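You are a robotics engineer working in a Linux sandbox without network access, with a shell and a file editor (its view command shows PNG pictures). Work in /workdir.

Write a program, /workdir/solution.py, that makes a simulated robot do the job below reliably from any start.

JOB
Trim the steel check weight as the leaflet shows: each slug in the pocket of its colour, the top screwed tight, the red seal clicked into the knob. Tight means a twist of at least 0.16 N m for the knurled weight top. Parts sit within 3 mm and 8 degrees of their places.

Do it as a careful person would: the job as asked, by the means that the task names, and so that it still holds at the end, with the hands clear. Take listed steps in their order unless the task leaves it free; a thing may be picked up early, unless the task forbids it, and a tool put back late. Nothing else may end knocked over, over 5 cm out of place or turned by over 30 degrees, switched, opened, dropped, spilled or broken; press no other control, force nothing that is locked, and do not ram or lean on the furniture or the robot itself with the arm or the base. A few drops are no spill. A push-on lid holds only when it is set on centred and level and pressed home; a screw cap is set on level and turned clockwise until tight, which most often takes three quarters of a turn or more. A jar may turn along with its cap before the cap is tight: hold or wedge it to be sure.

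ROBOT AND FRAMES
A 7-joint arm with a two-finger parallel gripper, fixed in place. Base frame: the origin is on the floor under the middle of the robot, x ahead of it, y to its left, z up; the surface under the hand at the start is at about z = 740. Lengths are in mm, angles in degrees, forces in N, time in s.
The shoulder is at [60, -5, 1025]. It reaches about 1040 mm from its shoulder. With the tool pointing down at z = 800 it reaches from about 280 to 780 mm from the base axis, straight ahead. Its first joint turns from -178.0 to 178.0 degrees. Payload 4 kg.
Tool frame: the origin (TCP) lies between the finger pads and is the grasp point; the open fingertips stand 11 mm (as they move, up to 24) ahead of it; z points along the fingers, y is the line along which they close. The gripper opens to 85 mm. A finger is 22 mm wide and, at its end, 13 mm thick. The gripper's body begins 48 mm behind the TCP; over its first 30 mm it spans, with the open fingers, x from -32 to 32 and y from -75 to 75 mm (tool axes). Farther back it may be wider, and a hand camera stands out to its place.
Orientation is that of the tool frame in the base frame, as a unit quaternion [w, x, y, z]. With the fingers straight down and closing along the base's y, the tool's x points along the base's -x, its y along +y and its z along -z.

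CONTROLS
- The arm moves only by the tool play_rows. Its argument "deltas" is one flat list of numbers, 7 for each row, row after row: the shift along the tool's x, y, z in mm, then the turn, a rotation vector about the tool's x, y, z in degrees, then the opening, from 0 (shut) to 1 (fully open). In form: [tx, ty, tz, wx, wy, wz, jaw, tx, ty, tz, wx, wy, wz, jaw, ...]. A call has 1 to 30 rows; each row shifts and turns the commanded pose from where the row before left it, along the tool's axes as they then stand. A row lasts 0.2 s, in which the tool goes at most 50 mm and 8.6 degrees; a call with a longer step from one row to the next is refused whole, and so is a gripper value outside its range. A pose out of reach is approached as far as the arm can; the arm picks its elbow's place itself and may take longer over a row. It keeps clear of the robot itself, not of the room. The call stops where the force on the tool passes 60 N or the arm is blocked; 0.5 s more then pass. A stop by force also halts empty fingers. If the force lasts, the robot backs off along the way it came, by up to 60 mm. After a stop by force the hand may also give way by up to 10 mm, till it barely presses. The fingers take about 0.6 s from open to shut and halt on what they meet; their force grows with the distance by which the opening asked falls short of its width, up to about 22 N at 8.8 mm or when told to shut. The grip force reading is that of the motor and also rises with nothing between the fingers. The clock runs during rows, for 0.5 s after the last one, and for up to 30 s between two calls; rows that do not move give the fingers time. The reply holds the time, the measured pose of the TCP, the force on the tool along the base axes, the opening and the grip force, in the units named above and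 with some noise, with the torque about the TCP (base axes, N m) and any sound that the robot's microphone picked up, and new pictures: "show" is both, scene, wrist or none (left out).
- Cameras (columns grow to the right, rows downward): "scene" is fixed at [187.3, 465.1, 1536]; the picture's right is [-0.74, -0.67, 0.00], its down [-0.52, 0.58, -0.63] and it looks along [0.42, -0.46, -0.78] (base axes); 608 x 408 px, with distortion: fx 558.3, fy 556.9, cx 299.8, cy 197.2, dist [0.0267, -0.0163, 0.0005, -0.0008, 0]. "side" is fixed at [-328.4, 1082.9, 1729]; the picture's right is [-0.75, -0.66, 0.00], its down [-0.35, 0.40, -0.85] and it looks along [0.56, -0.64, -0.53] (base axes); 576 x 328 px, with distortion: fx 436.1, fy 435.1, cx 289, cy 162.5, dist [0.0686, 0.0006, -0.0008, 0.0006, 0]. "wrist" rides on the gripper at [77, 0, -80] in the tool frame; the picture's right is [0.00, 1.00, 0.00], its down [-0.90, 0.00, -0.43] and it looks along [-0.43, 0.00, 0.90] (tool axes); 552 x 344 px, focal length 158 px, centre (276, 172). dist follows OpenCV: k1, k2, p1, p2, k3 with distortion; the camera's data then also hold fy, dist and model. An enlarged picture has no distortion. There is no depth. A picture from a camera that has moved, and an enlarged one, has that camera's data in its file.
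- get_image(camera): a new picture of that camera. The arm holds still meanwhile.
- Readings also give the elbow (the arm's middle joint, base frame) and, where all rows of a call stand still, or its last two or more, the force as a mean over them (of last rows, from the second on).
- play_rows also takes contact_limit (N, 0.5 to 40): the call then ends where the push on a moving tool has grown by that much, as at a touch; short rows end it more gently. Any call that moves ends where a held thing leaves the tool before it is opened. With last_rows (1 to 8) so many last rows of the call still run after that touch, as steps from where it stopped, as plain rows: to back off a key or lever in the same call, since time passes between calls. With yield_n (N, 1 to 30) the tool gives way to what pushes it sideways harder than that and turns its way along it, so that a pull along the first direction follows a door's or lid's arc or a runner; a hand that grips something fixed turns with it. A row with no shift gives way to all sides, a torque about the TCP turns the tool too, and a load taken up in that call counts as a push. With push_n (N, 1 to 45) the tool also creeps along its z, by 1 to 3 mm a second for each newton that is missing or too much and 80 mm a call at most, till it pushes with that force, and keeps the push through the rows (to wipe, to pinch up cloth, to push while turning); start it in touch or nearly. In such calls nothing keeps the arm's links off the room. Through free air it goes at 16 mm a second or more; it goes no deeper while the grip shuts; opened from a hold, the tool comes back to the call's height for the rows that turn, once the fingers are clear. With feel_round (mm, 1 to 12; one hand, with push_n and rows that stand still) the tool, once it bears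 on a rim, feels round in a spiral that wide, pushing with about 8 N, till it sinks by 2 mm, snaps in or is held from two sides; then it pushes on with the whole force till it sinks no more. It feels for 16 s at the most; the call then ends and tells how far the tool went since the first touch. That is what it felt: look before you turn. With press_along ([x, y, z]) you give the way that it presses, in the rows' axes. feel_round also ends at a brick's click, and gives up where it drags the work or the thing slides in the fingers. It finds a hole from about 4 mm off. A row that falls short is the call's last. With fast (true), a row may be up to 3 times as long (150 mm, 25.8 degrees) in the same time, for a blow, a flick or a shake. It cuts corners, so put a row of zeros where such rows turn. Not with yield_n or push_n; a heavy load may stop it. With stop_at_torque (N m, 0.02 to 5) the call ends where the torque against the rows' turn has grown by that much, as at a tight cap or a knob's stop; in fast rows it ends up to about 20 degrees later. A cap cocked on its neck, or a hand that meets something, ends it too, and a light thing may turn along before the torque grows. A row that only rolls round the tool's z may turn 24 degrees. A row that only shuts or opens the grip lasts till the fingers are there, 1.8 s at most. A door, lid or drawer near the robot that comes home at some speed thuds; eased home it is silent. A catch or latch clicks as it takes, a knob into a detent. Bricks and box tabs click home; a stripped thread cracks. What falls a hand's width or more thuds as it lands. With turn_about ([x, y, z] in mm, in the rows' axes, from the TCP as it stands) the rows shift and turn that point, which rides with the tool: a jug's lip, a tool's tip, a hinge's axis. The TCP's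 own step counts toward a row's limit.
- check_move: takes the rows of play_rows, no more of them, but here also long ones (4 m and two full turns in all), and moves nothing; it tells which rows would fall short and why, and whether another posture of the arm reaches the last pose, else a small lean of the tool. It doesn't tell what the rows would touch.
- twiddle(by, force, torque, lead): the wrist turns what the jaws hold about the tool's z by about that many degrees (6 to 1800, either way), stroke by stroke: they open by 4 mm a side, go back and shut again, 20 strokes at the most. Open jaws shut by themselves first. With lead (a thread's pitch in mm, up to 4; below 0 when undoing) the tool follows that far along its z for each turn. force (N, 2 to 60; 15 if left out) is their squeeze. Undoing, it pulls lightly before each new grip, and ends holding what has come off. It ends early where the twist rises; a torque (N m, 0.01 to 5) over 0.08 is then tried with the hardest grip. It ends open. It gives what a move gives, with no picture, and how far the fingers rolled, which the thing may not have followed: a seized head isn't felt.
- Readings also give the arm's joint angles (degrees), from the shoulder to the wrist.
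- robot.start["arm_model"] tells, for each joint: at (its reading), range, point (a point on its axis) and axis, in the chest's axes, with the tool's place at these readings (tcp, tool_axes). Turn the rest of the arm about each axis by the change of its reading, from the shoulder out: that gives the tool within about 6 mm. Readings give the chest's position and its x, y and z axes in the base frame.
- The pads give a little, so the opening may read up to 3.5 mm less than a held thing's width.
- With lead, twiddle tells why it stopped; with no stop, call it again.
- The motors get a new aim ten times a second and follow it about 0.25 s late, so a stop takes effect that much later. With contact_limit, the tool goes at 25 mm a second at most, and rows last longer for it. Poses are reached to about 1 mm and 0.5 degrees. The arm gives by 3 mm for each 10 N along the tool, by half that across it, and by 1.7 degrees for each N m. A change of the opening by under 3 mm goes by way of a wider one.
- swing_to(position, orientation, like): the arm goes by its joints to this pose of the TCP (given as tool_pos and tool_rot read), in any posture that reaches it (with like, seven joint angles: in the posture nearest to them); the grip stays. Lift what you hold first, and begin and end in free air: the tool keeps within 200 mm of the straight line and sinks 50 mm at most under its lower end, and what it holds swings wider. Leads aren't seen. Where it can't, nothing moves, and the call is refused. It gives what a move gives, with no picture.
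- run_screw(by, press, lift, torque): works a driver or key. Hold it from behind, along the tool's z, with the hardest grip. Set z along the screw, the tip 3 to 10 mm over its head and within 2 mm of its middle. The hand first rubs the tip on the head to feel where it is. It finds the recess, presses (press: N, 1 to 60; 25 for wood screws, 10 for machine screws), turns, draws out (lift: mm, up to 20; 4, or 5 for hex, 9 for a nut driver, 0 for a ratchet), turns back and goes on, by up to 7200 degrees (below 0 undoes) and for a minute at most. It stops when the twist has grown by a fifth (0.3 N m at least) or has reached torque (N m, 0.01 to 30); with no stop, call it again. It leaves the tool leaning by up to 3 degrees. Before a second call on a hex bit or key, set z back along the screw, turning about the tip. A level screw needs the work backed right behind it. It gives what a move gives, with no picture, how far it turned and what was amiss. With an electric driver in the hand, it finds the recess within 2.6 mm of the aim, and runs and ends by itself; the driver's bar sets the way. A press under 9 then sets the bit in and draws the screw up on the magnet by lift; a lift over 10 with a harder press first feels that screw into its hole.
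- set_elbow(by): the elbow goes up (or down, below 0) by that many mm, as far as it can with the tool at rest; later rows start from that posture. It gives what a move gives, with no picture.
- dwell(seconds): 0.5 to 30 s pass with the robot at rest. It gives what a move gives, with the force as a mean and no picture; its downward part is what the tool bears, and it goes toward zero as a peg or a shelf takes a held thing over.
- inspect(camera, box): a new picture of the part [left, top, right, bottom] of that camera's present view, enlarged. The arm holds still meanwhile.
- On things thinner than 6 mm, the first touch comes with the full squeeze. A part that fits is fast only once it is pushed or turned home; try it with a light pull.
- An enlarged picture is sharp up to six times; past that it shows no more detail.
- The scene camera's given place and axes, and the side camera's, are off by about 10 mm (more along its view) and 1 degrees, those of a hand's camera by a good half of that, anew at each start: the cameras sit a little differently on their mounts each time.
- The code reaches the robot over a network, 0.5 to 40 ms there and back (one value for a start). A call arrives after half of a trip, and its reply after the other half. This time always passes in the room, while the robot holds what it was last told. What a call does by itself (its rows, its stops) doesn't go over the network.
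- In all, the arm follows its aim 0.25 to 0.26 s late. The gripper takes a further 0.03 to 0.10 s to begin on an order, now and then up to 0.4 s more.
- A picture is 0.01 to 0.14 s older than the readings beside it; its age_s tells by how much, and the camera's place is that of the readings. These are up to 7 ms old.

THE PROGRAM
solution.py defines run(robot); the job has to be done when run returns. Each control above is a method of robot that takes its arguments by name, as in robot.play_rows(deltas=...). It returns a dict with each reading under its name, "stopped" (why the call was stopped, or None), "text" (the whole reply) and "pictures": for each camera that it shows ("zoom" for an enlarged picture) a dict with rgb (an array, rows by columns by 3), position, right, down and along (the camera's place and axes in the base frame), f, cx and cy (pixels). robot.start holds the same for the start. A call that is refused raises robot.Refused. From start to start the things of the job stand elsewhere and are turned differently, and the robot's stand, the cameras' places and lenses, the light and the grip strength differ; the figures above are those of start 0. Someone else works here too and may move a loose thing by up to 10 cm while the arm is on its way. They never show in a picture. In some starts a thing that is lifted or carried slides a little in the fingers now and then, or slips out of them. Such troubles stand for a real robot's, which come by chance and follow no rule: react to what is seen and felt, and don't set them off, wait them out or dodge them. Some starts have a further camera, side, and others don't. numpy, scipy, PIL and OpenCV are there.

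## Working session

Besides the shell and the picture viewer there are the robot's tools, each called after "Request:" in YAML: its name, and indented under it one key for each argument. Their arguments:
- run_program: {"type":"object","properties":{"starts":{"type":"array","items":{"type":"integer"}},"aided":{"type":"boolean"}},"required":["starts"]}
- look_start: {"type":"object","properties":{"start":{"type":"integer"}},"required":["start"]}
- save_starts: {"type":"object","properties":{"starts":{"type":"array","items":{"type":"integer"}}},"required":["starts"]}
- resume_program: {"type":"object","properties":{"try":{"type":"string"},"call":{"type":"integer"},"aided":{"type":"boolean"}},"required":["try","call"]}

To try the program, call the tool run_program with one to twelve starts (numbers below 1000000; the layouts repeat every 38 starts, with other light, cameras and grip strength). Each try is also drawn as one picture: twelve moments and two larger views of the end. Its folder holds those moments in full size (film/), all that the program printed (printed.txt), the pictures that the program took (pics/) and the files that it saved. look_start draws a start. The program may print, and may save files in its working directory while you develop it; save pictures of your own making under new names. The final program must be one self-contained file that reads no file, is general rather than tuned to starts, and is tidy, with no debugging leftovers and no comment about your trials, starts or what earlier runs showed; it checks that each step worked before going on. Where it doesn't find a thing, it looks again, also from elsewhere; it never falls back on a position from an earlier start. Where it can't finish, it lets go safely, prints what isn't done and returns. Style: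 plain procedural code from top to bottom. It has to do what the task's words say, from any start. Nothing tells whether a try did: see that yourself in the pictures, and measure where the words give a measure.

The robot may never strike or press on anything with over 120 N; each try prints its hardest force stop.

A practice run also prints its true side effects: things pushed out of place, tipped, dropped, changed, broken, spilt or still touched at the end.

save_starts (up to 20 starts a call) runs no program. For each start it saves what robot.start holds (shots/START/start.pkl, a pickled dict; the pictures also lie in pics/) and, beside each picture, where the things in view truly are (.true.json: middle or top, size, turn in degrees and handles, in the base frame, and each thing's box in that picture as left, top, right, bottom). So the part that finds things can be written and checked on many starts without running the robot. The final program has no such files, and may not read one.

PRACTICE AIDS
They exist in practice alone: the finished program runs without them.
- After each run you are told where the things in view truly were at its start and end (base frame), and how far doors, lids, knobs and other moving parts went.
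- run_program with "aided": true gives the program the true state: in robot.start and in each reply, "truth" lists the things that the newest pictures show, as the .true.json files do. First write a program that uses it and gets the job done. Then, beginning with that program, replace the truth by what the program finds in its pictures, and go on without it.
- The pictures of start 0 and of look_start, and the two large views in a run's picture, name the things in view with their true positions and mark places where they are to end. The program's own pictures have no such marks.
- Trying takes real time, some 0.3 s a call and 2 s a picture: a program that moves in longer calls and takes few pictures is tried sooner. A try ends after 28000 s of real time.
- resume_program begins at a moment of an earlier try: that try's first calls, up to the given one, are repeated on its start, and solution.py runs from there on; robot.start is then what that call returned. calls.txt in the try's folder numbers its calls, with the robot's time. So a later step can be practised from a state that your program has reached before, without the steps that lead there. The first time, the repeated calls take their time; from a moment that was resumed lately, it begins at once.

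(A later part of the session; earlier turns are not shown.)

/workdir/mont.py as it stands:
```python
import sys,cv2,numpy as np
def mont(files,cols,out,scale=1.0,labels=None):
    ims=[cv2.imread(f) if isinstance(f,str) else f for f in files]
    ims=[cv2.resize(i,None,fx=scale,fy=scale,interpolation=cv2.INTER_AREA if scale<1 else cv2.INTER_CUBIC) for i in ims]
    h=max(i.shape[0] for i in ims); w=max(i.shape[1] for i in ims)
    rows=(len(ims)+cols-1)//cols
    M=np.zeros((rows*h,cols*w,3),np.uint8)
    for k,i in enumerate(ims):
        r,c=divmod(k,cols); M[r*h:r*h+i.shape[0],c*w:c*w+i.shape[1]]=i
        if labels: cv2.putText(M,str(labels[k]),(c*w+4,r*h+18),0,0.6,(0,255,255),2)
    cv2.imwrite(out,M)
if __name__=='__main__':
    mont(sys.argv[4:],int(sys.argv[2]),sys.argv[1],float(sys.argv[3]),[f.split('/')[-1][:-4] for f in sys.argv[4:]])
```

```bash
cd /workdir && cat src/e_parts.py
```

```text
# ---------------------------------------------------------------- finding the loose parts

def length_of(name):
    return SHAPES[name][-1][1]


def middle_of(part):
    return part["foot"] + part["axis"] * length_of(part["name"]) / 2


def tilt_of(part):
    return round(np.degrees(np.arccos(np.clip(part["axis"][2], -1, 1))))


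def apart(part, other):
    return np.linalg.norm(middle_of(part) - middle_of(other))


def upright(name, foot):
    return {"name": name, "foot": np.array(foot, float), "axis": UP, "floor": foot[2], "likeness": 1.0, "eyes": []}


def resting(name, place, floor, tilt, heading):
    """A part that rests over a place, tilted from the upright towards a heading."""
    up, across = np.cos(np.radians(tilt)), np.sin(np.radians(tilt))
    axis, half = UP * up + level(heading) * across, length_of(name) / 2
    height = max((half - along) * up + radius * across for *ends, radius in SHAPES[name] for along in ends)
    return dict(upright(name, [*place[:2], floor + height] - axis * half), axis=axis, floor=floor)


def end_for_end(part):
    return dict(part, foot=part["foot"] + part["axis"] * length_of(part["name"]), axis=-part["axis"])


def basis(part):
    """Two directions across a part and its axis, as rows."""
    x, y, z = part["axis"]
    side = np.arctan2(y, x)
    return np.array([[z * np.cos(side), z * np.sin(side), -np.hypot(x, y)], [-np.sin(side), np.cos(side), 0], [x, y, z]])


@lru_cache(maxsize=None)
def rims(name, hidden, grow):
    """For each cylinder of a part, four circles that span it, in the part's own axes."""
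    clouds = []
    for start, end, radius in SHAPES[name]:
        start, end, radius = max(start, hidden) - grow, end + grow, radius + grow
        circles = (start, radius - 1), (start + 1, radius), (end - 1, radius), (end, radius - 1)
        clouds.append(np.concatenate([CIRCLE * across + UP * along for along, across in circles]))
    return np.array(clouds)


def outlines(part, grow=0.0):
    """The points that span each cylinder of a part, less the length that is hidden at its foot."""
    mirroring = part["name"] == "top" and part["axis"][2] > 0.9 and grow < 1  # the skirt's wall looks like the table
    return list(part["foot"] + rims(part["name"], 28 if mirroring else part.get("hidden", 0), grow) @ basis(part))


def in_front(picture, cloud):
    """Points that span as much of a convex body as lies in front of the camera."""
    depth = (cloud - picture["eye"]) @ picture["axes"][:, 2] - 10
    front = depth > 0
    share = depth[front, None] / (depth[front, None] - depth[~front])
    cuts = cloud[front, None] + share[..., None] * (cloud[~front] - cloud[front, None])
    return np.concatenate([cloud[front], cuts.reshape(-1, 3)])


def cover(picture, clouds):
    """The window of the picture where these convex bodies show, and how much of each pixel they cover."""
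    pixels = [project(picture, in_front(picture, cloud)) for cloud in clouds]
    pixels = [points for points in pixels if len(points)] or [np.full((1, 2), -9.0)]
    size = np.array(picture["rgb"].shape[1::-1])
    low = np.clip(np.concatenate(pixels).min(0).astype(int) - 2, 0, size - 1)
    high = np.clip(np.concatenate(pixels).max(0).astype(int) + 3, low + 1, size)
    mask = np.zeros((high - low)[::-1], np.uint8)
    for points in pixels:
        cv2.fillConvexPoly(mask, cv2.convexHull(np.int32((points - low) * 16)), 255, cv2.LINE_AA, 4)
    return np.s_[low[1]:high[1], low[0]:high[0]], mask / np.float32(255)


def shown(picture, things):
    """A layer that is 1 where any of these things shows, each a list of convex bodies."""
    layer = np.zeros(picture["rgb"].shape[:2], np.float32)
    for window, mask in (cover(picture, clouds) for clouds in things):
        layer[window] = np.maximum(layer[window], mask)
    return layer


def total(picture, layer, clouds):
    """The sum of a layer over what these bodies cover, and the area of that."""
    window, mask = cover(picture, clouds)
    return float((mask * layer[window]).sum()), float(mask.sum())


def with_clues(picture, expected=None):
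    """Add layers that tell, from -1 to 1, how much each pixel looks like each material and part."""
    tint = tints(cv2.GaussianBlur(picture["rgb"], (0, 0), 0.8))
    orange = np.where(picture["rgb"][..., 0] > 245, np.maximum(tint["orange"], 0.2), tint["orange"])
    unlike_wood = np.maximum(tint["yellow"] - 1.4 * orange - 0.03, tint["yellow"] + tint["orange"] - 0.62)
    unlike_wood += shown(picture, [outlines(bench["parts"]["body"])[1:]])
    brass = np.minimum(tint["yellow"] - 0.13, unlike_wood) / 0.06
    table = (tint["green"] - 0.45 * bench["green"]) / (0.3 * bench["green"])
    layers = {"brass": brass, "table": table, "blue": (tint["blue"] - 0.14) / 0.06,
              "red": np.minimum(tint["red"] - 0.24, 0.16 - tint["yellow"]) / 0.06,
              "green": np.minimum((tint["green"] - bench["green"] - 0.05) / 0.05, -brass),
              "steel": np.minimum(-table, (0.14 - np.max([tint[name] for name in SLUG_RADIUS], 0)) / 0.04)}
    layers = {name: np.clip(layer, -1, 1).astype(np.float32) for name, layer in layers.items()}

    # What the fitted parts, the leaflets and the fingers cover is no evidence, unless a part is expected there.
    fitted = {name: outlines(bench["parts"][name], 1.0) for name in bench["fitted"]}
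    slugs = [fitted[name] for name in SLUG_RADIUS if name in fitted and "top" not in fitted]
    sheets = [[corners] for corners in bench["leaflets"]]
    fingers = [[corners] for corners in finger_corners()]
    free = shown(picture, [outlines(expected, 1.5)] if expected else [])
    layers["steel"] = np.minimum(layers["steel"], 1 - shown(picture, [*fitted.values(), *sheets, *fingers]) + free)
    ceiling = 1 - shown(picture, slugs + sheets) + free
    layers.update({name: np.minimum(layers[name], ceiling) for name in ("brass", "red", "green", "blue")})

    streak = int(4 * picture["f"] / (picture["eye"][2] - bench["table"]))
    closed = cv2.morphologyEx(layers["brass"], cv2.MORPH_CLOSE, np.ones((streak + 1, streak + 1)))
    layers["brass"] = np.where(tint["light"] > 235, closed, layers["brass"])  # glints count as brass
    lit = np.clip((tint["light"] / np.median(tint["light"]) - 0.9) / 0.3, -1, 1)
    layers["yellow"] = np.minimum(layers["brass"], 0.5 * lit)
    layers["colour"] = np.max([layers[name] for name in ("brass", "red", "green", "blue")], 0)
    for name in SLUG_RADIUS:
        either = cv2.morphologyEx(np.maximum(layers["brass"], layers[name]), cv2.MORPH_CLOSE, np.ones((3, 3)))
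        stray = 0 if name == "yellow" else 1.5 * np.maximum(layers[name], 0)
        layers[name, "wall"], layers[name, "end"] = either - stray, stray + 0.5 * layers[name]
    layers["seal", "wall"], layers["top", "wall"] = layers["red"], layers["steel"]
    return {**picture, **layers, "light": tint["light"]}


def agreement(picture, part):
    """The evidence in the picture for a part in this pose, and the area that it covers."""
    name = part["name"]
    evidence, area = total(picture, picture[name, "wall"], outlines(part))
    eye_along = (picture["eye"] - part["foot"]) @ part["axis"]
    end = np.clip(eye_along, 0, length_of(name))
    if name in SLUG_RADIUS and end != eye_along:  # both ends of a slug are painted
        paint = part["foot"] + (CIRCLE * (SLUG_RADIUS[name] - 1.2) + UP * end) @ basis(part)
        evidence += total(picture, picture[name, "end"], [paint])[0]
    return evidence, area


def likeness(picture, part):
    """About 1 where the part fills its outline, with bare table round it."""
    evidence, area = agreement(picture, part)
    window, wide = cover(picture, outlines(part, 4.0))
    border = np.maximum(wide - shown(picture, [outlines(part, 0.3)])[window], 0)
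    more = np.maximum(picture["steel" if part["name"] == "top" else "colour"][window], 0)
    bare = np.maximum(picture["table"][window], 0)
    score = evidence / (area + 20) - float((border * (more + 0.25 * (1 - bare))).sum() / (border.sum() + 1))
    pixels = project(picture, np.concatenate(outlines(part)))
    score -= 2 * ((pixels < 0) | (pixels > picture["rgb"].shape[1::-1])).any(1).mean()
    if part["name"] == "top" and part["axis"][2] > 0.9:
        face = part["foot"] + length_of("top") * UP + CIRCLE * np.array([1.5, 3, 9, 12])[:, None, None]
        light = sample(picture, picture["light"], face)
        score -= 0.4 * (np.percentile(light[:2], 20) > 0.7 * np.median(light[2:]))  # the knob has a dark hole
    return score


def best_fit(picture, make, steps, tolerance):
    """Vary the numbers that make() turns into a part, from zero on, till it agrees best with the picture."""
    simplex = np.vstack([np.zeros(len(steps)), np.diag(steps)])
    fit = minimize(lambda values: -agreement(picture, make(values))[0], simplex[0], method="Nelder-Mead",
                   options={"initial_simplex": simplex, "xatol": tolerance, "fatol": np.inf, "maxfev": 200})
    return make(fit.x)


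def refit(picture, part, step, tolerance):
    """Shift a resting part, and turn it if it lies, to where the picture shows it."""
    place, tilt, heading = middle_of(part)[:2], tilt_of(part), heading_of(part["axis"])
    return best_fit(picture, lambda v: resting(part["name"], place + v[:2], part["floor"], tilt, heading + 4 * v[2:].sum()),
                    [step] * (3 if tilt % 180 else 2), tolerance)


def floors_behind(picture, pixel):
    """The heights of the surfaces on which a part that shows at this pixel may rest."""
    floors = []
    for name in ("body", "top"):
        if name in bench["fitted"]:
            foot = bench["parts"][name]["foot"]
            floors += [foot[2] + end for _, end, radius in SHAPES[name]
                       if np.linalg.norm((on_plane(picture, pixel, foot[2] + end + 7) - foot)[:2]) < radius + 2]
    around = on_plane(picture, pixel, bench["table"] + RACK_HEIGHT) + 19 * CIRCLE[None]
    wooden = sample(picture, np.maximum(np.maximum(picture["table"], picture["steel"]), picture["colour"]), around) < 0
    return floors or [bench["table"], bench["table"] + RACK_HEIGHT][:2 if wooden.mean() > 0.5 else 1]


def within(points, parts, margin=0.0):
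    """Whether any of these points lies within any of these parts."""
    for part in parts:
        local = (points - part["foot"]) @ basis(part).T
        along, across = local[..., 2], np.hypot(local[..., 0], local[..., 1])
        if any(((start < along) & (along < end) & (across < radius + margin)).any()
               for start, end, radius in SHAPES[part["name"]]):
            return True
    return False


def blobs(picture, layer, middle, half, size, count):
    """The pixels of the most marked patches of about this size in a layer, within half of a point."""
    pitch = size / 5
    grid = plane_grid(middle, half, pitch)
    marked = np.maximum(sample(picture, layer, grid), 0)
    response = cv2.GaussianBlur(marked, (0, 0), 4) - cv2.GaussianBlur(marked, (0, 0), 12)
    peaks = (response == cv2.dilate(response, np.ones((11, 11)))) & (response > 0.2)
    peaks &= np.linalg.norm(grid - middle, axis=-1) < half
    return project(picture, grid[peaks][np.argsort(-response[peaks])[:count]])


def candidates(picture, names, middle, half):
    """The poses of these parts that the picture may show within half of a point."""
    small, big = [name for name in names if name != "top"], [name for name in names if name == "top"]
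    seeds = [(small, pixel) for pixel in blobs(picture, picture["colour"], middle, half, 6, 16) if small]
    seeds += [(big, pixel) for pixel in blobs(picture, picture["steel"], middle, half, 22, 6) if big]
    kinds = [(pixel, name, floor, tilt) for group, pixel in seeds for floor in floors_behind(picture, pixel)
             for name in group for tilt in RESTING_TILTS[name]]
    fitted, found = [bench["parts"][name] for name in bench["fitted"]], []
    for pixel, name, floor, tilt in kinds:
        place = on_plane(picture, pixel, middle_of(resting(name, middle, floor, tilt, 0))[2])
        guesses = [resting(name, place, floor, tilt, heading) for heading in range(0, 360 if tilt % 180 else 1, 30)]
        rough = refit(picture, max(guesses, key=lambda guess: agreement(picture, guess)[0]), 4.0, 0.8)
        if likeness(picture, rough) < 0.15 or within(middle_of(rough), fitted, 3):
            continue
        for flip in (0, 180) if tilt % 180 and name not in SLUG_RADIUS else (0,):
            guess = resting(name, middle_of(rough), floor, tilt, heading_of(rough["axis"]) + flip)
            part = refit(picture, guess, 1.0, 0.08)
            unusual = 0.04 * (tilt > 0) + 0.04 * (floor != bench["table"])
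            found.append(dict(part, likeness=likeness(picture, part) - unusual, eyes=[tuple(picture["eye"])]))
    return found


def weighed(part):
    """A candidate with its merit in all the views of its place, and with the eyes of those views."""
    matches = dict.fromkeys(part["eyes"], part["likeness"])
    for other in bench["sightings"]:
        if apart(part, other) < 14 and other["eyes"] != part["eyes"]:
            parallel = part["axis"] @ other["axis"]
            same = part["name"] == other["name"] and (abs(parallel) if part["name"] in SLUG_RADIUS else parallel) > 0.9
            match = same * other["likeness"] * np.exp(-(apart(part, other) / 5) ** 2)
            matches[other["eyes"][0]] = max(matches.get(other["eyes"][0], 0), match)
    elsewhere = part["name"] in bench["parts"] and apart(part, bench["parts"][part["name"]]) > 120
    return dict(part, merit=np.mean(list(matches.values())) - 0.15 * elsewhere, eyes=list(matches))


def recognise(picture, names, middle, half):
    """Give each part the patch that is most like it, and each patch to one part at the most."""
    seen = [part for part in candidates(picture, names, middle, half) if part["likeness"] > 0.35]
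    bench["sightings"] = seen + [part for part in bench["sightings"]
                                 if np.linalg.norm(part["eyes"][0] - picture["eye"]) > 30]
    parts = {}
    for part in sorted(map(weighed, seen), key=lambda part: -part["merit"]):
        size = total(picture, picture["table"], outlines(part))[1]
        shared = [size + total(picture, picture["table"], outlines(other))[1]
                  - total(picture, picture["table"], outlines(part) + outlines(other))[1] for other in parts.values()]
        mistaken = any(other["name"] == part["name"] and apart(part, other) < 12 for other in bench["mistaken"])
        if part["name"] not in parts and max(shared, default=0) < 0.3 * size and not mistaken:
            parts[part["name"]] = part
    return parts
```

```bash
cd /workdir && cat dev/trace.py dev/drop.py dev/lib.py dev/ed.py summ2.py; ls runs | tail -5; ls runs/026*
```

```text
# ======== dev tracing
import builtins, time as _time, pickle, traceback
_log=open('log.txt','w')
np.set_printoptions(precision=1,suppress=True,linewidth=200)
def log(*a):
    builtins.print('[%5.1f c%d]'%(arm['reply']['clock'] if 'reply' in arm else 0,_S['calls']),*a,file=_log); _log.flush()
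def print(*a):
    log('>>',*a); builtins.print(*a)
FULL={n:n+' tipped slug' for n in SLUG_RADIUS}; FULL.update(top='knurled weight top',seal='red seal',body='check weight body')
_S=dict(calls=0,truth={},data=[])
class Spy:
    def __init__(s,r): s.r=r; s.start=r.start; s.Refused=r.Refused
    def __getattr__(s,k):
        f=getattr(s.r,k)
        def g(**a):
            _S['calls']+=1
            rep=f(**a)
            if rep.get('truth') and k=='inspect': _S['truth']={t['name']:t for t in rep['truth']}
            if rep.get('stopped') or rep.get('heard'): log('   stop:',(rep.get('stopped') or '')[11:50],rep.get('heard'),rep['tool_pos'],rep['wrist_force'],rep['moment'])
            if a.get('feel_round'): log('   feel_round:',rep['tool_pos'])
            return rep
        return g
def vs(p):
    t=_S['truth'].get(FULL[p['name']])
    s='%s mid %s ax %s q %.2f n%d'%(p['name'],middle_of(p),np.round(p['axis'],2).tolist(),p.get('likeness',0),len(p.get('eyes',())))
    return s+(' err %s tilt %s'%(middle_of(p)-t['centre'],t['tilt']) if t else '')
def _wrap(name,after):
    f=globals()[name]
    def g(*a,**k):
        t=_time.process_time(); r=f(*a,**k); after(a,r,_time.process_time()-t); return r
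    globals()[name]=g
def _keep(kind,pic,**k):
    _S['data'].append(dict(kind=kind,pic={k:(cv2.imencode('.jpg',v,[1,97,cv2.IMWRITE_JPEG_SAMPLING_FACTOR,cv2.IMWRITE_JPEG_SAMPLING_FACTOR_444])[1] if k=='rgb' else v) for k,v in pic.items() if k in('rgb','eye','axes','f','cx','cy')},truth=_S['truth'],
        arm={k:v for k,v in arm.items() if k not in('robot','reply')},bench=pickle.loads(pickle.dumps({k:v for k,v in bench.items() if k not in('cells','bare','littered')})),calls=_S['calls'],**k))
_wrap('calibrate',lambda a,r,t:log('calib',np.round(arm['mount'],2).tolist(),np.mean(list(r.values()),0),np.round(arm['balance'],2).tolist()))
_wrap('find_leaflets',lambda a,r,t:log('leaflets',[c.mean(0) for c in r],'green %.3f'%bench['green']))
_wrap('with_clues',lambda a,r,t:_keep('clues',a[0],expected=a[1] if len(a)>1 else None,maps={k:np.packbits(bench[k]) for k in ('bare','littered') if k in bench}))
_wrap('recognise',lambda a,r,t:[log('  see',vs(p)) for p in r.values()]+[log('  cpu %.1f'%t) if t>3 else 0])
_wrap('pick_up',lambda a,r,t:log('picked',a[0],arm['pose'],'held',arm['held']['foot'],'w',arm['width'],'cpu %.1f'%t))
_wrap('choose_approach',lambda a,r,t:log('  approach',None if r is None else np.array(r)))
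_wrap('check_hold',lambda a,r,t:log('  hold',arm['held']['foot'],'%.1f'%righting_lean(arm['held']['axis']),vs(in_hand())))
_wrap('see_mouth',lambda a,r,t:log('  mouth',np.round(r-mouth_of(a[0]),2).tolist()))
_wrap('feel_to',lambda a,r,t:log('  feel',r,arm['at']-a[0][:3],*(['foot',in_hand()['foot']-mouth_of(arm['held']['name'])] if arm['held'] else [])))
_wrap('set_down',lambda a,r,t:log('set down',arm['pose'],'cpu %.1f'%t))
_wrap('proud_by',lambda a,r,t:log('  proud',a[0],r))
_wrap('press',lambda a,r,t:log('  press',a[1],'%.1f'%(r-a[0][2]),arm['heard']))
_wrap('tighten',lambda a,r,t:log('  twist %.3f'%r,arm['pose']))
_wrap('route',lambda a,r,t:log('  NO ROUTE',arm['pose'],a[0]) if r is None else None)
_ms=make_safe
def make_safe():
    _ms()
    pickle.dump(({k:v for k,v in arm.items() if k not in('robot','reply')},dict(bench)),open('state_%d.pkl'%_S['calls'],'wb'))
_run=run
def run(robot):
    try: _run(Spy(robot))
    except Exception: log(traceback.format_exc()); builtins.print('CRASH')
    log('end'); pickle.dump((_S['data'],dict(bench)),open('log.pkl','wb'))

# ======== dev: drop parts on purpose
_PLAN={'top':'tilt','seal':'tilt','green':'carry','yellow':'carry'}
_pu=pick_up; _dropped=set()
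def pick_up(name):
    _pu(name)
    mode=_PLAN.get(name)
    if not mode or name in _dropped: return
    _dropped.add(name)
    rng=np.random.default_rng(int(abs(arm['at']).sum()*1000))
    p=arm['pose'].copy(); body=bench['parts']['body']['foot']
    if mode=='tilt':
        spot=free_spots()[0]
        for _ in range(50):
            goal=hand_pose(spot+UP*rng.uniform(75,120),outward(spot)+rng.uniform(-90,90),rng.uniform(45,80))
            if joints_for(goal) is not None and route(goal) is not None: break
        travel(goal)
    elif mode=='carry':
        goal=staging(holding_at(mouth_of(name),outward(body),0)); s=rng.uniform(0.2,1)
        goal=p+(goal-p)*[s,s,s**.5,s,s]; goal[4]+=rng.uniform(0,15)
        if route(goal) is not None: travel(goal)
    elif mode=='body':
        goal=holding_at(body+UP*(mouth_of(name)[2]-body[2]+rng.uniform(14,30))+level(rng.uniform(0,360))*rng.uniform(5,30),outward(body),rng.uniform(0,15))
        travel(shifted(goal,20*UP)); move(goal)
    arm['held']=None; set_jaws(arm['width']+25); arm['robot'].dwell(seconds=1.0)
    log('DROPPED',name,mode,arm['pose'])
    raise Trouble('dropped on purpose')
import glob,pickle,sys,os
import numpy as np, cv2
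os.chdir('/workdir')
for f in sorted(glob.glob('/workdir/src/[a-z]_*.py')): exec(compile(open(f).read(),f,'exec'),globals())
sys.path.insert(0,'/workdir')
from mont import mont
from dev.vis import load
np.set_printoptions(precision=2,suppress=True,linewidth=200)
FULL={n:n+' tipped slug' for n in SLUG_RADIUS}; FULL.update(top='knurled weight top',seal='red seal')
def bgr(a): return np.clip(a,0,255).astype(np.uint8)[...,::-1].copy()
def gains_of(folder,centre):
    px=[]
    for f in sorted(glob.glob(folder+'/pics/*zoom.png'))[6:12]:
        p=calibrated(load(f)); px.append(sample(p,p['rgb'],plane_grid(centre,4,1)).reshape(-1,3))
    px=np.concatenate(px); px=px[px.max(1)<240]
    return np.median(px.mean(1,keepdims=True)/px,0)
arm['balance']=np.ones(3)

def entries(run):
    D,B=pickle.load(open('runs/%s/log.pkl'%run,'rb')); return D
def use(d):
    arm.clear(); arm.update(d['arm']); bench.clear(); bench.update(pickle.loads(pickle.dumps(d['bench']))); p=d['pic']; return p if p['rgb'].ndim==3 else dict(p,rgb=cv2.imdecode(p['rgb'],1))
def grid_of(ims,cols,out,size=(480,300)):
    ims=[cv2.resize(i if i.ndim==3 else cv2.cvtColor(i,cv2.COLOR_GRAY2BGR),size) for i in ims]
    while len(ims)%cols: ims.append(ims[0]*0)
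    cv2.imwrite(out,np.vstack([np.hstack(ims[i:i+cols]) for i in range(0,len(ims),cols)]))
def show(layer): return np.clip(layer*100+128,0,255).astype(np.uint8)
def draw(p,part,im,col=(0,255,255)):
    for c in outlines(part): cv2.polylines(im,[cv2.convexHull(np.int32(project(p,c)))],True,col,1)
    return im
def use_all(run,calls):
    D,B=pickle.load(open('runs/%s/log.pkl'%run,'rb')); d=[d for d in D if d['calls']<=calls][-1]; p=use(d)
    bench.update(cells=B['cells'],bare=B['bare'],littered=B['littered']); bench.setdefault('failed grips',[])
    for k,v in d.get('maps',{}).items(): bench[k]=np.unpackbits(v)[:B['bare'].size].reshape(B['bare'].shape).astype(bool)
    return d,p
def sub(f,a,b):
    f='/workdir/src/'+[n for n in __import__('os').listdir('/workdir/src') if n[0]==f][0] if len(f)==1 else f
    s=open(f).read(); assert s.count(a)==1,(f,a,s.count(a)); open(f,'w').write(s.replace(a,b))
def cut(f,start,end,new):
    f='/workdir/src/'+[n for n in __import__('os').listdir('/workdir/src') if n[0]==f][0] if len(f)==1 else f
    s=open(f).read(); assert s.count(start)==1,(start,s.count(start)); a=s.index(start); b=s.index(end,a+1) if end else len(s)
    open(f,'w').write(s[:a]+new+s[b:])
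import sys,re,glob
for d in sorted(glob.glob('runs/%s_start*'%sys.argv[1]),key=lambda d:int(d.split('start')[1])):
    L=open(d+'/log.txt').read().split('\n')
    print('==',d,L[-2][:16])
    pat=sys.argv[2] if len(sys.argv)>2 else r'>>|feel True.*foot|NO ROUTE|set down|Traceback|Error|thud|twist|press'
    out=[l[:150] for l in L if re.search(pat,l)]
    print('\n'.join(out[:int(sys.argv[3]) if len(sys.argv)>3 else 14]))
026_start21
026_start22
026_start23
026_start24
026_start27
runs/026_start20:
calls.txt
film
film.png
log.pkl
log.txt
pics
printed.txt
solution.py
state_180.pkl
state_298.pkl
state_411.pkl
state_74.pkl

runs/026_start21:
calls.txt
film
film.png
log.pkl
log.txt
pics
printed.txt
solution.py
state_1042.pkl
state_1101.pkl
state_1160.pkl
state_1219.pkl
state_1278.pkl
state_1337.pkl
state_216.pkl
state_275.pkl
state_334.pkl
state_393.pkl
state_452.pkl
state_511.pkl
state_570.pkl
state_629.pkl
state_688.pkl
state_74.pkl
state_747.pkl
state_806.pkl
state_865.pkl
state_924.pkl
state_983.pkl

runs/026_start22:
calls.txt
film
film.png
log.pkl
log.txt
pics
printed.txt
solution.py
state_1085.pkl
state_1233.pkl
state_1376.pkl
state_1423.pkl
state_1452.pkl
state_1600.pkl
state_1697.pkl
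state_170.pkl
state_248.pkl
state_375.pkl
state_495.pkl
state_643.pkl
state_76.pkl
state_791.pkl
state_939.pkl

runs/026_start23:
calls.txt
film
film.png
log.pkl
log.txt
pics
printed.txt
solution.py
state_162.pkl
state_174.pkl
state_175.pkl
state_179.pkl
state_180.pkl
state_184.pkl
state_185.pkl
state_189.pkl
state_190.pkl
state_194.pkl
state_195.pkl
state_199.pkl
state_200.pkl
state_204.pkl
state_205.pkl
state_209.pkl
state_210.pkl
state_214.pkl
state_215.pkl
state_219.pkl
state_82.pkl

runs/026_start24:
calls.txt
film
film.png
log.pkl
log.txt
pics
printed.txt
solution.py
state_198.pkl
state_226.pkl
state_254.pkl
state_266.pkl
state_270.pkl
state_274.pkl
state_278.pkl
state_282.pkl
state_286.pkl
state_290.pkl
state_294.pkl
state_298.pkl
state_302.pkl
state_306.pkl
state_310.pkl
state_314.pkl
state_318.pkl
state_322.pkl
state_326.pkl
state_330.pkl
state_75.pkl

runs/026_start27:
calls.txt
film
film.png
log.pkl
log.txt
pics
printed.txt
solution.py
state_1049.pkl
state_1108.pkl
state_1167.pkl
state_1226.pkl
state_1285.pkl
state_155.pkl
state_252.pkl
state_279.pkl
state_309.pkl
state_341.pkl
state_400.pkl
state_459.pkl
state_518.pkl
state_577.pkl
state_636.pkl
state_695.pkl
state_754.pkl
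state_813.pkl
state_82.pkl
state_872.pkl
state_931.pkl
state_990.pkl
```

```bash
cd /workdir && sed -n 1,200p runs/026_start27/log.txt | cut -c1-190 | awk 'NR>18' | head -110
```

```text
[ 67.4 c57]   feel False [-0.2  0.8  0.6] foot [ -0.1   0.4 -15.4]
[ 72.2 c62]   proud red -1.0
[ 75.5 c65]   see green mid [583.3 365.9 753.9] ax [0.0, 0.0, 1.0] q 0.78 n1 err [ 1.3 -0.1 -0.1] tilt 0
[ 80.1 c68]   see green mid [583.  365.9 753.9] ax [0.0, 0.0, 1.0] q 1.03 n2 err [ 1.  -0.1 -0.1] tilt 0
[ 84.3 c71]   see green mid [583.2 365.9 753.9] ax [0.0, 0.0, 1.0] q 1.04 n3 err [ 1.2 -0.1 -0.1] tilt 0
[ 85.4 c73]   see green mid [582.9 365.7 753.9] ax [0.0, 0.0, 1.0] q 1.04 n3 err [ 0.9 -0.3 -0.1] tilt 0
[ 89.8 c76]   feel False [ 0.3  0.3 -0. ]
[ 92.9 c78] picked green [582.9 365.8 818.3  30.    0. ] held [-0.3 -0.  41.8] w 15.6 cpu 1.5
[ 97.1 c81]    stop:  thud [485.8, 170.0, 894.9] [0.1, 0.2, -0.3] [0.01, 0.02, 0.04]
[ 98.6 c82] DROPPED green carry [486.2 169.6 894.4  19.6  11.2]
[ 98.6 c82] >> Trying the green slug again: dropped on purpose
[102.1 c85]   proud green None
[104.8 c93]   see top mid [ 554.9 -100.4  767.9] ax [0.0, 0.0, 1.0] q 0.93 n1 err [-0.1  1.6 -0.1] tilt 0
[104.8 c93]   see yellow mid [612.6 184.2 753.9] ax [0.0, 0.0, 1.0] q 0.92 n2 err [ 0.6  0.2 -0.1] tilt 0
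[104.8 c93]   see seal mid [528.4  30.  748.4] ax [0.0, 0.0, 1.0] q 0.82 n1 err [ 0.4 -0.   0.4] tilt 0
[104.8 c93]   see green mid [513.2 199.1 747.9] ax [0.85, 0.53, 0.0] q 0.67 n1 err [ 1.2  0.1 -0.1] tilt 90
[104.8 c93]   see blue mid [510.8 220.8 753.9] ax [0.0, 0.0, 1.0] q 0.67 n1 err [ 0.8  0.8 -0.1] tilt 0
[110.5 c96]   see blue mid [510.7 220.2 753.9] ax [0.0, 0.0, 1.0] q 0.96 n2 err [ 0.7  0.2 -0.1] tilt 0
[110.5 c96]   see green mid [512.7 198.4 747.9] ax [-0.84, -0.54, 0.0] q 0.87 n2 err [ 0.7 -0.6 -0.1] tilt 90
[115.8 c99]   see blue mid [510.8 220.2 753.9] ax [0.0, 0.0, 1.0] q 0.60 n3 err [ 0.8  0.2 -0.1] tilt 0
[120.4 c107]   see top mid [ 555.1 -100.4  767.9] ax [0.0, 0.0, 1.0] q 0.94 n1 err [ 0.1  1.6 -0.1] tilt 0
[120.4 c107]   see yellow mid [612.5 183.9 753.9] ax [0.0, 0.0, 1.0] q 0.91 n2 err [ 0.5 -0.1 -0.1] tilt 0
[120.4 c107]   see seal mid [528.4  29.8 748.4] ax [0.0, 0.0, 1.0] q 0.82 n1 err [ 0.4 -0.2  0.4] tilt 0
[120.4 c107]   see blue mid [510.7 220.5 753.9] ax [0.0, 0.0, 1.0] q 0.73 n3 err [ 0.7  0.5 -0.1] tilt 0
[125.3 c115]   see yellow mid [613.  183.9 753.9] ax [0.0, 0.0, 1.0] q 0.94 n3 err [ 1.  -0.1 -0.1] tilt 0
[125.3 c115]   see top mid [555.  -99.7 767.9] ax [0.0, 0.0, 1.0] q 0.77 n2 err [ 0.   2.3 -0.1] tilt 0
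[125.3 c115]   see seal mid [528.5  30.3 748.4] ax [0.0, 0.0, 1.0] q 0.86 n2 err [0.5 0.3 0.4] tilt 0
[125.3 c115]   see blue mid [511.2 220.2 753.9] ax [0.0, 0.0, 1.0] q 0.60 n4 err [ 1.2  0.2 -0.1] tilt 0
[131.4 c123]   see yellow mid [612.3 184.5 753.9] ax [0.0, 0.0, 1.0] q 0.91 n4 err [ 0.3  0.5 -0.1] tilt 0
[131.4 c123]   see top mid [ 555.1 -101.   767.9] ax [0.0, 0.0, 1.0] q 0.93 n3 err [ 0.1  1.  -0.1] tilt 0
[131.4 c123]   see seal mid [528.3  30.1 748.4] ax [0.0, 0.0, 1.0] q 0.82 n3 err [0.3 0.1 0.4] tilt 0
[136.2 c131]   see top mid [ 555.  -100.5  767.9] ax [0.0, 0.0, 1.0] q 0.94 n4 err [-0.   1.5 -0.1] tilt 0
[136.2 c131]   see seal mid [528.8  29.9 748.4] ax [0.0, 0.0, 1.0] q 0.84 n4 err [ 0.8 -0.1  0.4] tilt 0
[136.2 c131]   see blue mid [511.  220.4 753.9] ax [0.0, 0.0, 1.0] q 0.76 n5 err [ 1.   0.4 -0.1] tilt 0
[136.2 c131]   see yellow mid [515.  201.2 745.4] ax [0.92, 0.4, 0.0] q 0.43 n4 err [-97.   17.2  -8.6] tilt 0
[142.9 c139]   see yellow mid [612.9 183.4 753.9] ax [0.0, 0.0, 1.0] q 0.93 n5 err [ 0.9 -0.6 -0.1] tilt 0
[142.9 c139]   see top mid [555.4 -99.6 767.9] ax [0.0, 0.0, 1.0] q 0.70 n5 err [ 0.4  2.4 -0.1] tilt 0
[142.9 c139]   see blue mid [513.5 195.8 746.4] ax [-0.86, -0.5, 0.0] q 0.38 n5 err [  3.5 -24.2  -7.6] tilt 0
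[150.2 c147]   see yellow mid [612.2 184.5 753.9] ax [0.0, 0.0, 1.0] q 0.89 n6 err [ 0.2  0.5 -0.1] tilt 0
[150.2 c147]   see seal mid [528.7  29.9 748.4] ax [0.0, 0.0, 1.0] q 0.78 n5 err [ 0.7 -0.1  0.4] tilt 0
[150.2 c147]   see top mid [ 556.3 -101.4  767.9] ax [0.0, 0.0, 1.0] q 0.61 n6 err [ 1.3  0.6 -0.1] tilt 0
[155.5 c155]   see yellow mid [612.8 184.3 753.9] ax [0.0, 0.0, 1.0] q 0.92 n7 err [ 0.8  0.3 -0.1] tilt 0
[155.5 c155]   see seal mid [528.4  29.7 748.4] ax [0.0, 0.0, 1.0] q 0.80 n6 err [ 0.4 -0.3  0.4] tilt 0
[155.5 c155]   see top mid [ 555.5 -100.9  767.9] ax [0.0, 0.0, 1.0] q 0.93 n7 err [ 0.5  1.1 -0.1] tilt 0
[155.5 c155]   see blue mid [510.7 220.4 753.9] ax [0.0, 0.0, 1.0] q 0.61 n6 err [ 0.7  0.4 -0.1] tilt 0
[155.5 c155] >> Trying the green slug again: the green slug was not found
[159.7 c158]   proud green None
[162.3 c166]   see yellow mid [612.6 184.  753.9] ax [0.0, 0.0, 1.0] q 0.92 n7 err [ 0.6 -0.  -0.1] tilt 0
[162.3 c166]   see seal mid [528.4  29.9 748.4] ax [0.0, 0.0, 1.0] q 0.81 n6 err [ 0.4 -0.1  0.4] tilt 0
[162.3 c166]   see top mid [ 555.  -100.3  767.9] ax [0.0, 0.0, 1.0] q 0.94 n7 err [-0.   1.7 -0.1] tilt 0
[162.3 c166]   see blue mid [510.8 220.7 753.9] ax [0.0, 0.0, 1.0] q 0.64 n6 err [ 0.8  0.7 -0.1] tilt 0
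[162.3 c166]   see green mid [513.3 199.1 747.9] ax [0.83, 0.55, 0.0] q 0.64 n6 err [ 1.3  0.1 -0.1] tilt 90
[171.6 c169]   see blue mid [510.8 220.3 753.9] ax [0.0, 0.0, 1.0] q 0.99 n7 err [ 0.8  0.3 -0.1] tilt 0
[171.6 c169]   see green mid [512.9 198.6 747.9] ax [0.84, 0.55, 0.0] q 0.80 n7 err [ 0.9 -0.4 -0.1] tilt 90
[178.0 c173]   see blue mid [510.5 220.3 753.9] ax [0.0, 0.0, 1.0] q 0.93 n7 err [ 0.5  0.3 -0.1] tilt 0
[178.0 c173]   see green mid [512.7 198.6 747.9] ax [-0.84, -0.55, 0.0] q 0.81 n7 err [ 0.7 -0.4 -0.1] tilt 90
[185.6 c176]   feel False [ 0.2  0.2 -0.9]
[188.2 c178] picked green [510.  203.9 802.6 -56.8  20. ] held [ -0.5 -14.   20.6] w 27.9 cpu 12.4
[188.2 c178]   approach None
[196.4 c181]    stop: row 16: the force on the tool changed b None [619.5, 37.3, 768.6] [-1.0, -0.3, -0.4] [0.02, 0.01, -0.01]
[200.2 c181]   feel True [ 1.4 -0.9  6.1] foot [ 95.  -76.5 -87.9]
[203.0 c183] set down [619.4  37.4 812.    3.7   0.1] cpu 2.4
[208.5 c186]   see green mid [618.   37.3 747.9] ax [-0.07, 1.0, 0.0] q 0.94 n1 err [ 1.   0.3 -0.1] tilt 90
[214.8 c189]   see green mid [618.   37.2 747.9] ax [-0.07, 1.0, 0.0] q 0.81 n2 err [ 1.   0.2 -0.1] tilt 90
[219.9 c192]   see green mid [617.8  37.5 747.9] ax [0.06, -1.0, 0.0] q 1.00 n3 err [ 0.8  0.5 -0.1] tilt 90
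[224.7 c195]   see green mid [618.1  37.3 747.9] ax [-0.07, 1.0, 0.0] q 0.94 n3 err [ 1.1  0.3 -0.1] tilt 90
[225.9 c197]   see green mid [617.9  37.2 747.9] ax [0.07, -1.0, 0.0] q 0.94 n3 err [ 0.9  0.2 -0.1] tilt 90
[234.0 c204]   feel False [-0.1 -0.9  0.2]
[236.7 c206] picked green [618.4  14.7 801.1  94.   50. ] held [ 9.4  0.  40.3] w 16.2 cpu 1.7
[236.7 c206]   approach None
[244.2 c209]    stop: row 16: the force on the tool changed b None [625.1, -10.4, 777.5] [-0.5, 0.0, 0.2] [-0.01, -0.02, 0.0]
[247.9 c209]   feel True [ 2.  -0.5  6.6] foot [  92.2 -122.   -95.3]
[250.7 c211] set down [639.7 -34.8 812.4 -58.9 -40.3] cpu 0.4
[255.0 c214]   see green mid [615.5   7.  753.9] ax [0.0, 0.0, 1.0] q 0.96 n1 err [ 0.5 -0.  -0.1] tilt 180
[256.1 c216]   see green mid [615.5   7.1 753.9] ax [0.0, 0.0, 1.0] q 0.96 n1 err [ 0.5  0.1 -0.1] tilt 180
[261.2 c220]   feel False [ 0.6 -1.   1.9]
[263.8 c222] picked green [615.1   6.8 818.7  -0.    0. ] held [-0.7 -0.  45. ] w 16.1 cpu 0.6
[263.8 c222]   approach [15.4  0.1 16. ]
[268.4 c225]   hold [-0.7 -0.  45. ] 0.1 green mid [456.  110.8 875.4] ax [-0.01, -0.0, 1.0] q 0.00 n0 err [ 1.  -0.2  0.4] tilt 178
[268.4 c226]   mouth [-0.22, -0.27, 0.0]
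[268.4 c226]   approach [15.4  0.1 16. ]
[276.1 c232]   feel False [0.7 0.4 0.1] foot [  0.7  -0.1 -15.9]
[281.0 c237]   proud green -1.5
[284.9 c240]   see blue mid [510.8 220.1 753.9] ax [0.0, 0.0, 1.0] q 0.97 n1 err [ 0.8  0.1 -0.1] tilt 0
[287.8 c244]   see blue mid [510.6 220.3 753.9] ax [0.0, 0.0, 1.0] q 0.97 n1 err [ 0.6  0.3 -0.1] tilt 0
[291.9 c247]   feel False [ 0.5  0.2 -0.7]
[294.5 c249] picked blue [509.6 222.2 816.8 -45.    5. ] held [-2.5 -0.  42.1] w 13.1 cpu 0.7
[294.5 c249]   approach [34.6  5.3  5.5]
[294.5 c250]    stop: row 7: the held thing left the tool; th None [510.8, 224.3, 915.8] [-0.5, -1.6, 0.2] [0.0, 0.0, 0.01]
[298.1 c251] >> Trying the blue slug again: the blue slug has left the fingers
[302.8 c255]   proud blue None
[305.7 c263]   see yellow mid [612.8 184.2 753.9] ax [0.0, 0.0, 1.0] q 0.92 n7 err [ 0.8  0.2 -0.1] tilt 0
[305.7 c263]   see seal mid [528.6  29.9 748.4] ax [0.0, 0.0, 1.0] q 0.83 n6 err [ 0.6 -0.1  0.4] tilt 0
[305.7 c263]   see top mid [ 555.1 -100.3  767.9] ax [0.0, 0.0, 1.0] q 0.94 n7 err [ 0.1  1.7 -0.1] tilt 0
[305.7 c263]   see blue mid [521.6 230.1 746.4] ax [0.86, 0.51, 0.0] q 0.68 n1 err [ 1.6  1.1 -0.6] tilt 90
[311.1 c266]   see blue mid [520.2 229.  746.4] ax [0.85, 0.53, 0.0] q 0.88 n2 err [ 0.2 -0.  -0.6] tilt 90
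[315.7 c269]   see blue mid [520.4 229.2 746.4] ax [0.85, 0.53, 0.0] q 0.86 n3 err [ 0.4  0.2 -0.6] tilt 90
[320.5 c272]   see blue mid [520.1 228.8 746.4] ax [0.84, 0.53, 0.0] q 0.92 n4 err [ 0.1 -0.2 -0.6] tilt 90
[321.6 c274]   see blue mid [520.3 229.3 746.4] ax [0.84, 0.53, 0.0] q 0.90 n4 err [ 0.3  0.3 -0.6] tilt 90
[325.0 c276]   feel False [-0.8  0.9  0.3]
[327.6 c278] >> Trying the blue slug again: the blue slug has left the fingers
[332.8 c282]   proud blue None
[335.6 c290]   see yellow mid [613.  183.8 753.9] ax [0.0, 0.0, 1.0] q 0.92 n7 err [ 1.  -0.2 -0.1] tilt 0
[335.6 c290]   see top mid [ 555.3 -100.7  767.9] ax [0.0, 0.0, 1.0] q 0.94 n7 err [ 0.3  1.3 -0.1] tilt 0
[335.6 c290]   see seal mid [528.7  29.6 748.4] ax [0.0, 0.0, 1.0] q 0.82 n6 err [ 0.7 -0.4  0.4] tilt 0
[335.6 c290]   see blue mid [528.  243.7 746.4] ax [0.54, 0.84, 0.0] q 0.67 n1 err [ 1.   0.7 -0.6] tilt 90
[340.8 c293]   see blue mid [527.  242.9 746.4] ax [0.56, 0.83, 0.0] q 0.77 n2 err [ 0.  -0.1 -0.6] tilt 90
[345.4 c296]   see blue mid [527.1 242.8 746.4] ax [0.55, 0.84, 0.0] q 0.76 n3 err [ 0.1 -0.2 -0.6] tilt 90
[350.1 c299]   see blue mid [527.1 243.1 746.4] ax [0.55, 0.83, 0.0] q 0.83 n4 err [ 0.1  0.1 -0.6] tilt 90
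[351.5 c301]   see blue mid [527.5 242.8 746.4] ax [0.55, 0.83, 0.0] q 0.83 n4 err [ 0.5 -0.2 -0.6] tilt 90
```

```bash
cd /workdir && cut -c1-190 runs/026_start24/log.txt | sed -n 40,130p
```

```text
[156.0 c107]   see green mid [473.   57.8 748.6] ax [0.93, -0.36, 0.0] q 0.87 n5 err [1.  0.8 0.6] tilt 90
[166.8 c110]   see green mid [473.2  57.7 748.6] ax [-0.94, 0.35, 0.0] q 0.72 n5 err [1.2 0.7 0.6] tilt 90
[177.5 c113]   see green mid [473.   57.4 748.6] ax [0.93, -0.36, 0.0] q 0.86 n5 err [1.  0.4 0.6] tilt 90
[188.5 c116]   see green mid [473.   57.8 748.6] ax [-0.94, 0.35, 0.0] q 0.63 n5 err [1.  0.8 0.6] tilt 90
[199.4 c119]   see green mid [472.9  57.7 748.6] ax [0.94, -0.35, 0.0] q 0.87 n5 err [0.9 0.7 0.6] tilt 90
[204.1 c122]   feel False [0.5 0.1 0.2]
[206.7 c124] picked green [454.9  64.5 802.4 159.4 -10. ] held [-29.  -0.  24.] w 16.2 cpu 41.3
[206.7 c124]   approach None
[217.9 c128]    stop: row 17: the force on the tool changed b None [608.1, -68.6, 767.5] [-0.8, 0.1, 0.7] [0.0, -0.01, 0.01]
[221.8 c128]   feel True [ 0.  -0.   6.2] foot [  87.7 -163.6  -87.8]
[224.6 c130] set down [607.3 -76.1 811.7 -94.9 -10. ] cpu 0.9
[233.1 c134]   see green mid [613.3 -51.3 748.6] ax [0.09, 1.0, 0.0] q 0.97 n1 err [ 1.3 -0.3  0.6] tilt 90
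[240.6 c137]   see green mid [613.6 -50.4 748.6] ax [0.1, 1.0, 0.0] q 0.86 n2 err [1.6 0.6 0.6] tilt 90
[246.2 c140]   see green mid [612.9 -50.  748.6] ax [0.09, 1.0, 0.0] q 1.01 n3 err [0.9 1.  0.6] tilt 90
[251.5 c143]   see green mid [613.3 -51.4 748.6] ax [0.09, 1.0, 0.0] q 0.96 n3 err [ 1.3 -0.4  0.6] tilt 90
[252.9 c145]   see green mid [613.3 -50.8 748.6] ax [0.09, 1.0, 0.0] q 0.97 n3 err [1.3 0.2 0.6] tilt 90
[256.7 c147]   feel False [0.7 0.1 0.8]
[259.3 c149] picked green [611.3 -74.8 800.1  84.8  60. ] held [ 4.3 -0.  41.2] w 15.6 cpu 2.0
[259.3 c149]   approach [ 25.4 -30.   10.5]
[264.9 c152]   hold [ 4.3 -0.  41.2] -30.0 green mid [461.3  97.6 879.1] ax [0.0, -0.0, 1.0] q 0.00 n0 err [ 1.3 -0.4  0.1] tilt 4
[264.9 c153]   mouth [0.18, 0.24, 0.0]
[264.9 c153]   approach [ 25.4 -30.   10.5]
[269.7 c156]   feel False [ 0.1 -0.5  0. ] foot [  0.2  -0.4 -10.4]
[275.4 c161]   proud green -1.0
[279.1 c164]   see blue mid [397.7 373.1 754.6] ax [0.0, 0.0, 1.0] q 0.96 n2 err [0.7 1.1 0.6] tilt 0
[283.2 c167]   see blue mid [397.9 372.7 754.6] ax [0.0, 0.0, 1.0] q 0.98 n3 err [0.9 0.7 0.6] tilt 0
[284.3 c169]   see blue mid [397.9 372.6 754.6] ax [0.0, 0.0, 1.0] q 0.97 n3 err [0.9 0.6 0.6] tilt 0
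[287.6 c171]   feel False [-0.2 -0.5 -0.5]
[290.2 c173] picked blue [397.5 372.3 818.4  45.    0. ] held [ 0.5  0.  42.7] w 13.3 cpu 0.7
[290.2 c173]   approach [14.6  0.   5.5]
[295.2 c176]   hold [ 0.5  0.  42.7] 0.0 blue mid [480.4 109.9 879.1] ax [0.0, -0.0, 1.0] q 0.00 n0 err [ 0.4 -0.1  0.1] tilt 1
[295.2 c177]   mouth [0.04, -0.21, 0.0]
[295.2 c177]   approach [14.6  0.   5.5]
[299.4 c180]   feel False [ 0.   0.  -0.5] foot [-0.  -0.1 -6. ]
[304.3 c185]   proud blue -0.5
[308.6 c188]   see yellow mid [488.3 243.8 754.6] ax [0.0, 0.0, 1.0] q 0.98 n3 err [ 0.3 -0.2  0.6] tilt 0
[309.7 c190]   see yellow mid [488.4 244.1 754.6] ax [0.0, 0.0, 1.0] q 0.98 n3 err [0.4 0.1 0.6] tilt 0
[313.2 c192]   feel False [0.  0.  0.4]
[316.1 c194] picked yellow [488.2 244.4 819.   90.    0. ] held [-0.  -0.  43.6] w 11.1 cpu 0.6
[320.3 c198] DROPPED yellow carry [481.  218.3 862.   72.7   7.5]
[320.3 c198] >> Trying the yellow slug again: dropped on purpose
[324.9 c201]   proud yellow None
[327.8 c209]   see top mid [498.4  14.2 768.6] ax [0.0, 0.0, 1.0] q 0.92 n1 err [1.4 1.2 0.6] tilt 0
[327.8 c209]   see seal mid [511.6 -60.  749.1] ax [0.0, 0.0, 1.0] q 0.84 n1 err [1.6 1.  1.1] tilt 0
[327.8 c209]   see yellow mid [492.5 203.8 746.1] ax [-0.46, 0.89, 0.0] q 0.80 n1 err [1.5 0.8 0.1] tilt 90
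[333.0 c212]   see yellow mid [492.1 204.1 746.1] ax [-0.44, 0.9, 0.0] q 0.90 n2 err [1.1 1.1 0.1] tilt 90
[338.5 c215]   see yellow mid [491.3 204.1 746.1] ax [0.44, -0.9, 0.0] q 0.94 n3 err [0.3 1.1 0.1] tilt 90
[341.7 c218]   see yellow mid [491.5 203.4 746.1] ax [-0.43, 0.9, 0.0] q 0.91 n4 err [0.5 0.4 0.1] tilt 90
[342.9 c220]   see yellow mid [491.3 203.6 746.1] ax [-0.43, 0.9, 0.0] q 0.91 n4 err [0.3 0.6 0.1] tilt 90
[346.2 c222]   feel False [ 0.1 -0.7  0.7]
[347.7 c224]    stop: row 3: the held thing left the tool; th None [485.0, 218.0, 788.0] [0.5, 0.6, 1.0] [0.03, 0.04, -0.05]
[350.3 c225] >> Trying the yellow slug again: the yellow slug has left the fingers
[356.7 c229]   proud yellow None
[359.6 c237]   see top mid [498.2  14.2 768.6] ax [0.0, 0.0, 1.0] q 0.92 n1 err [1.2 1.2 0.6] tilt 0
[359.6 c237]   see seal mid [511.5 -60.1 749.1] ax [0.0, 0.0, 1.0] q 0.83 n1 err [1.5 0.9 1.1] tilt 0
[359.6 c237]   see yellow mid [494.5 185.2 746.1] ax [0.46, 0.89, 0.0] q 0.83 n1 err [1.5 0.2 0.1] tilt 90
[364.7 c240]   see yellow mid [494.5 185.7 746.1] ax [-0.47, -0.88, 0.0] q 0.84 n2 err [1.5 0.7 0.1] tilt 90
[370.2 c243]   see yellow mid [493.8 185.1 746.1] ax [0.47, 0.88, 0.0] q 0.94 n3 err [0.8 0.1 0.1] tilt 90
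[376.0 c246]   see yellow mid [493.8 185.5 746.1] ax [0.46, 0.89, 0.0] q 0.90 n4 err [0.8 0.5 0.1] tilt 90
[379.4 c249]   see yellow mid [493.6 185.8 746.1] ax [-0.46, -0.89, 0.0] q 0.90 n4 err [0.6 0.8 0.1] tilt 90
[383.6 c251]   feel False [0.2 0.3 0.8]
[389.0 c254] >> Trying the yellow slug again: the fingers shut to 0 mm at the yellow slug
[393.5 c257]   proud yellow None
[396.4 c265]   see top mid [498.7  14.3 768.6] ax [0.0, 0.0, 1.0] q 0.92 n1 err [1.7 1.3 0.6] tilt 0
[396.4 c265]   see seal mid [511.8 -59.9 749.1] ax [0.0, 0.0, 1.0] q 0.83 n1 err [1.8 1.1 1.1] tilt 0
[396.4 c265]   see yellow mid [491.7 178.  746.1] ax [0.79, 0.61, 0.0] q 0.79 n1 err [1.7 1.  0.1] tilt 90
[396.4 c266]    stop: row 12: the force on the tool passed it None [517.4, 189.2, 858.4] [-1.1, 1.7, -0.2] [0.09, 0.03, 0.02]
[400.7 c266] >> Trying the yellow slug again: stopped in row 12: the force on the tool passed its limit at 71 N (the readings are from after the stop); the commanded pose is now the measured
[403.4 c269]   proud yellow None
[403.4 c270]    stop: row 8: the force on the tool passed its None [519.8, 187.4, 859.4] [-0.8, 0.9, 1.3] [-0.03, -0.05, -0.01]
[405.7 c270] >> Trying the yellow slug again: stopped in row 8: the force on the tool passed its limit at 68 N (the readings are from after the stop); the commanded pose is now the measured 
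[408.3 c273]   proud yellow None
[408.3 c274]    stop: row 8: the force on the tool passed its None [519.2, 187.5, 859.4] [-0.1, -0.2, 0.8] [0.12, 0.02, 0.01]
[410.6 c274] >> Trying the yellow slug again: stopped in row 8: the force on the tool passed its limit at 70 N (the readings are from after the stop); the commanded pose is now the measured 
[413.3 c277]   proud yellow None
[413.3 c278]    stop: row 8: the force on the tool passed its None [518.8, 185.8, 858.3] [-0.9, 0.7, 0.6] [0.06, 0.01, -0.01]
[415.6 c278] >> Trying the yellow slug again: stopped in row 8: the force on the tool passed its limit at 68 N (the readings are from after the stop); the commanded pose is now the measured 
[418.3 c281]   proud yellow None
[418.3 c282]    stop: row 8: the force on the tool passed its None [517.6, 187.6, 858.6] [0.3, 1.6, 0.0] [0.05, 0.01, -0.02]
[420.5 c282] >> Trying the yellow slug again: stopped in row 8: the force on the tool passed its limit at 70 N (the readings are from after the stop); the commanded pose is now the measured 
[423.2 c285]   proud yellow None
[423.2 c286]    stop: row 8: the force on the tool passed its None [519.0, 187.8, 859.0] [-1.0, 2.7, 0.8] [0.08, -0.02, 0.0]
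[425.5 c286] >> Trying the yellow slug again: stopped in row 8: the force on the tool passed its limit at 67 N (the readings are from after the stop); the commanded pose is now the measured 
[428.2 c289]   proud yellow None
[428.2 c290]    stop: row 8: the force on the tool passed its None [517.9, 187.7, 858.8] [-1.6, 1.2, 0.5] [0.09, 0.05, 0.04]
[430.4 c290] >> Trying the yellow slug again: stopped in row 8: the force on the tool passed its limit at 70 N (the readings are from after the stop); the commanded pose is now the measured 
[433.1 c293]   proud yellow None
[433.1 c294]    stop: row 8: the force on the tool passed its None [520.7, 183.0, 858.2] [-0.5, 1.3, 1.8] [0.01, -0.04, 0.02]
[435.4 c294] >> Trying the yellow slug again: stopped in row 8: the force on the tool passed its limit at 66 N (the readings are from after the stop); the commanded pose is now the measured 
[438.1 c297]   proud yellow None
[438.1 c298]    stop: row 8: the force on the tool passed its None [518.5, 187.9, 859.0] [-0.8, 2.3, 1.6] [0.03, 0.04, 0.03]
```

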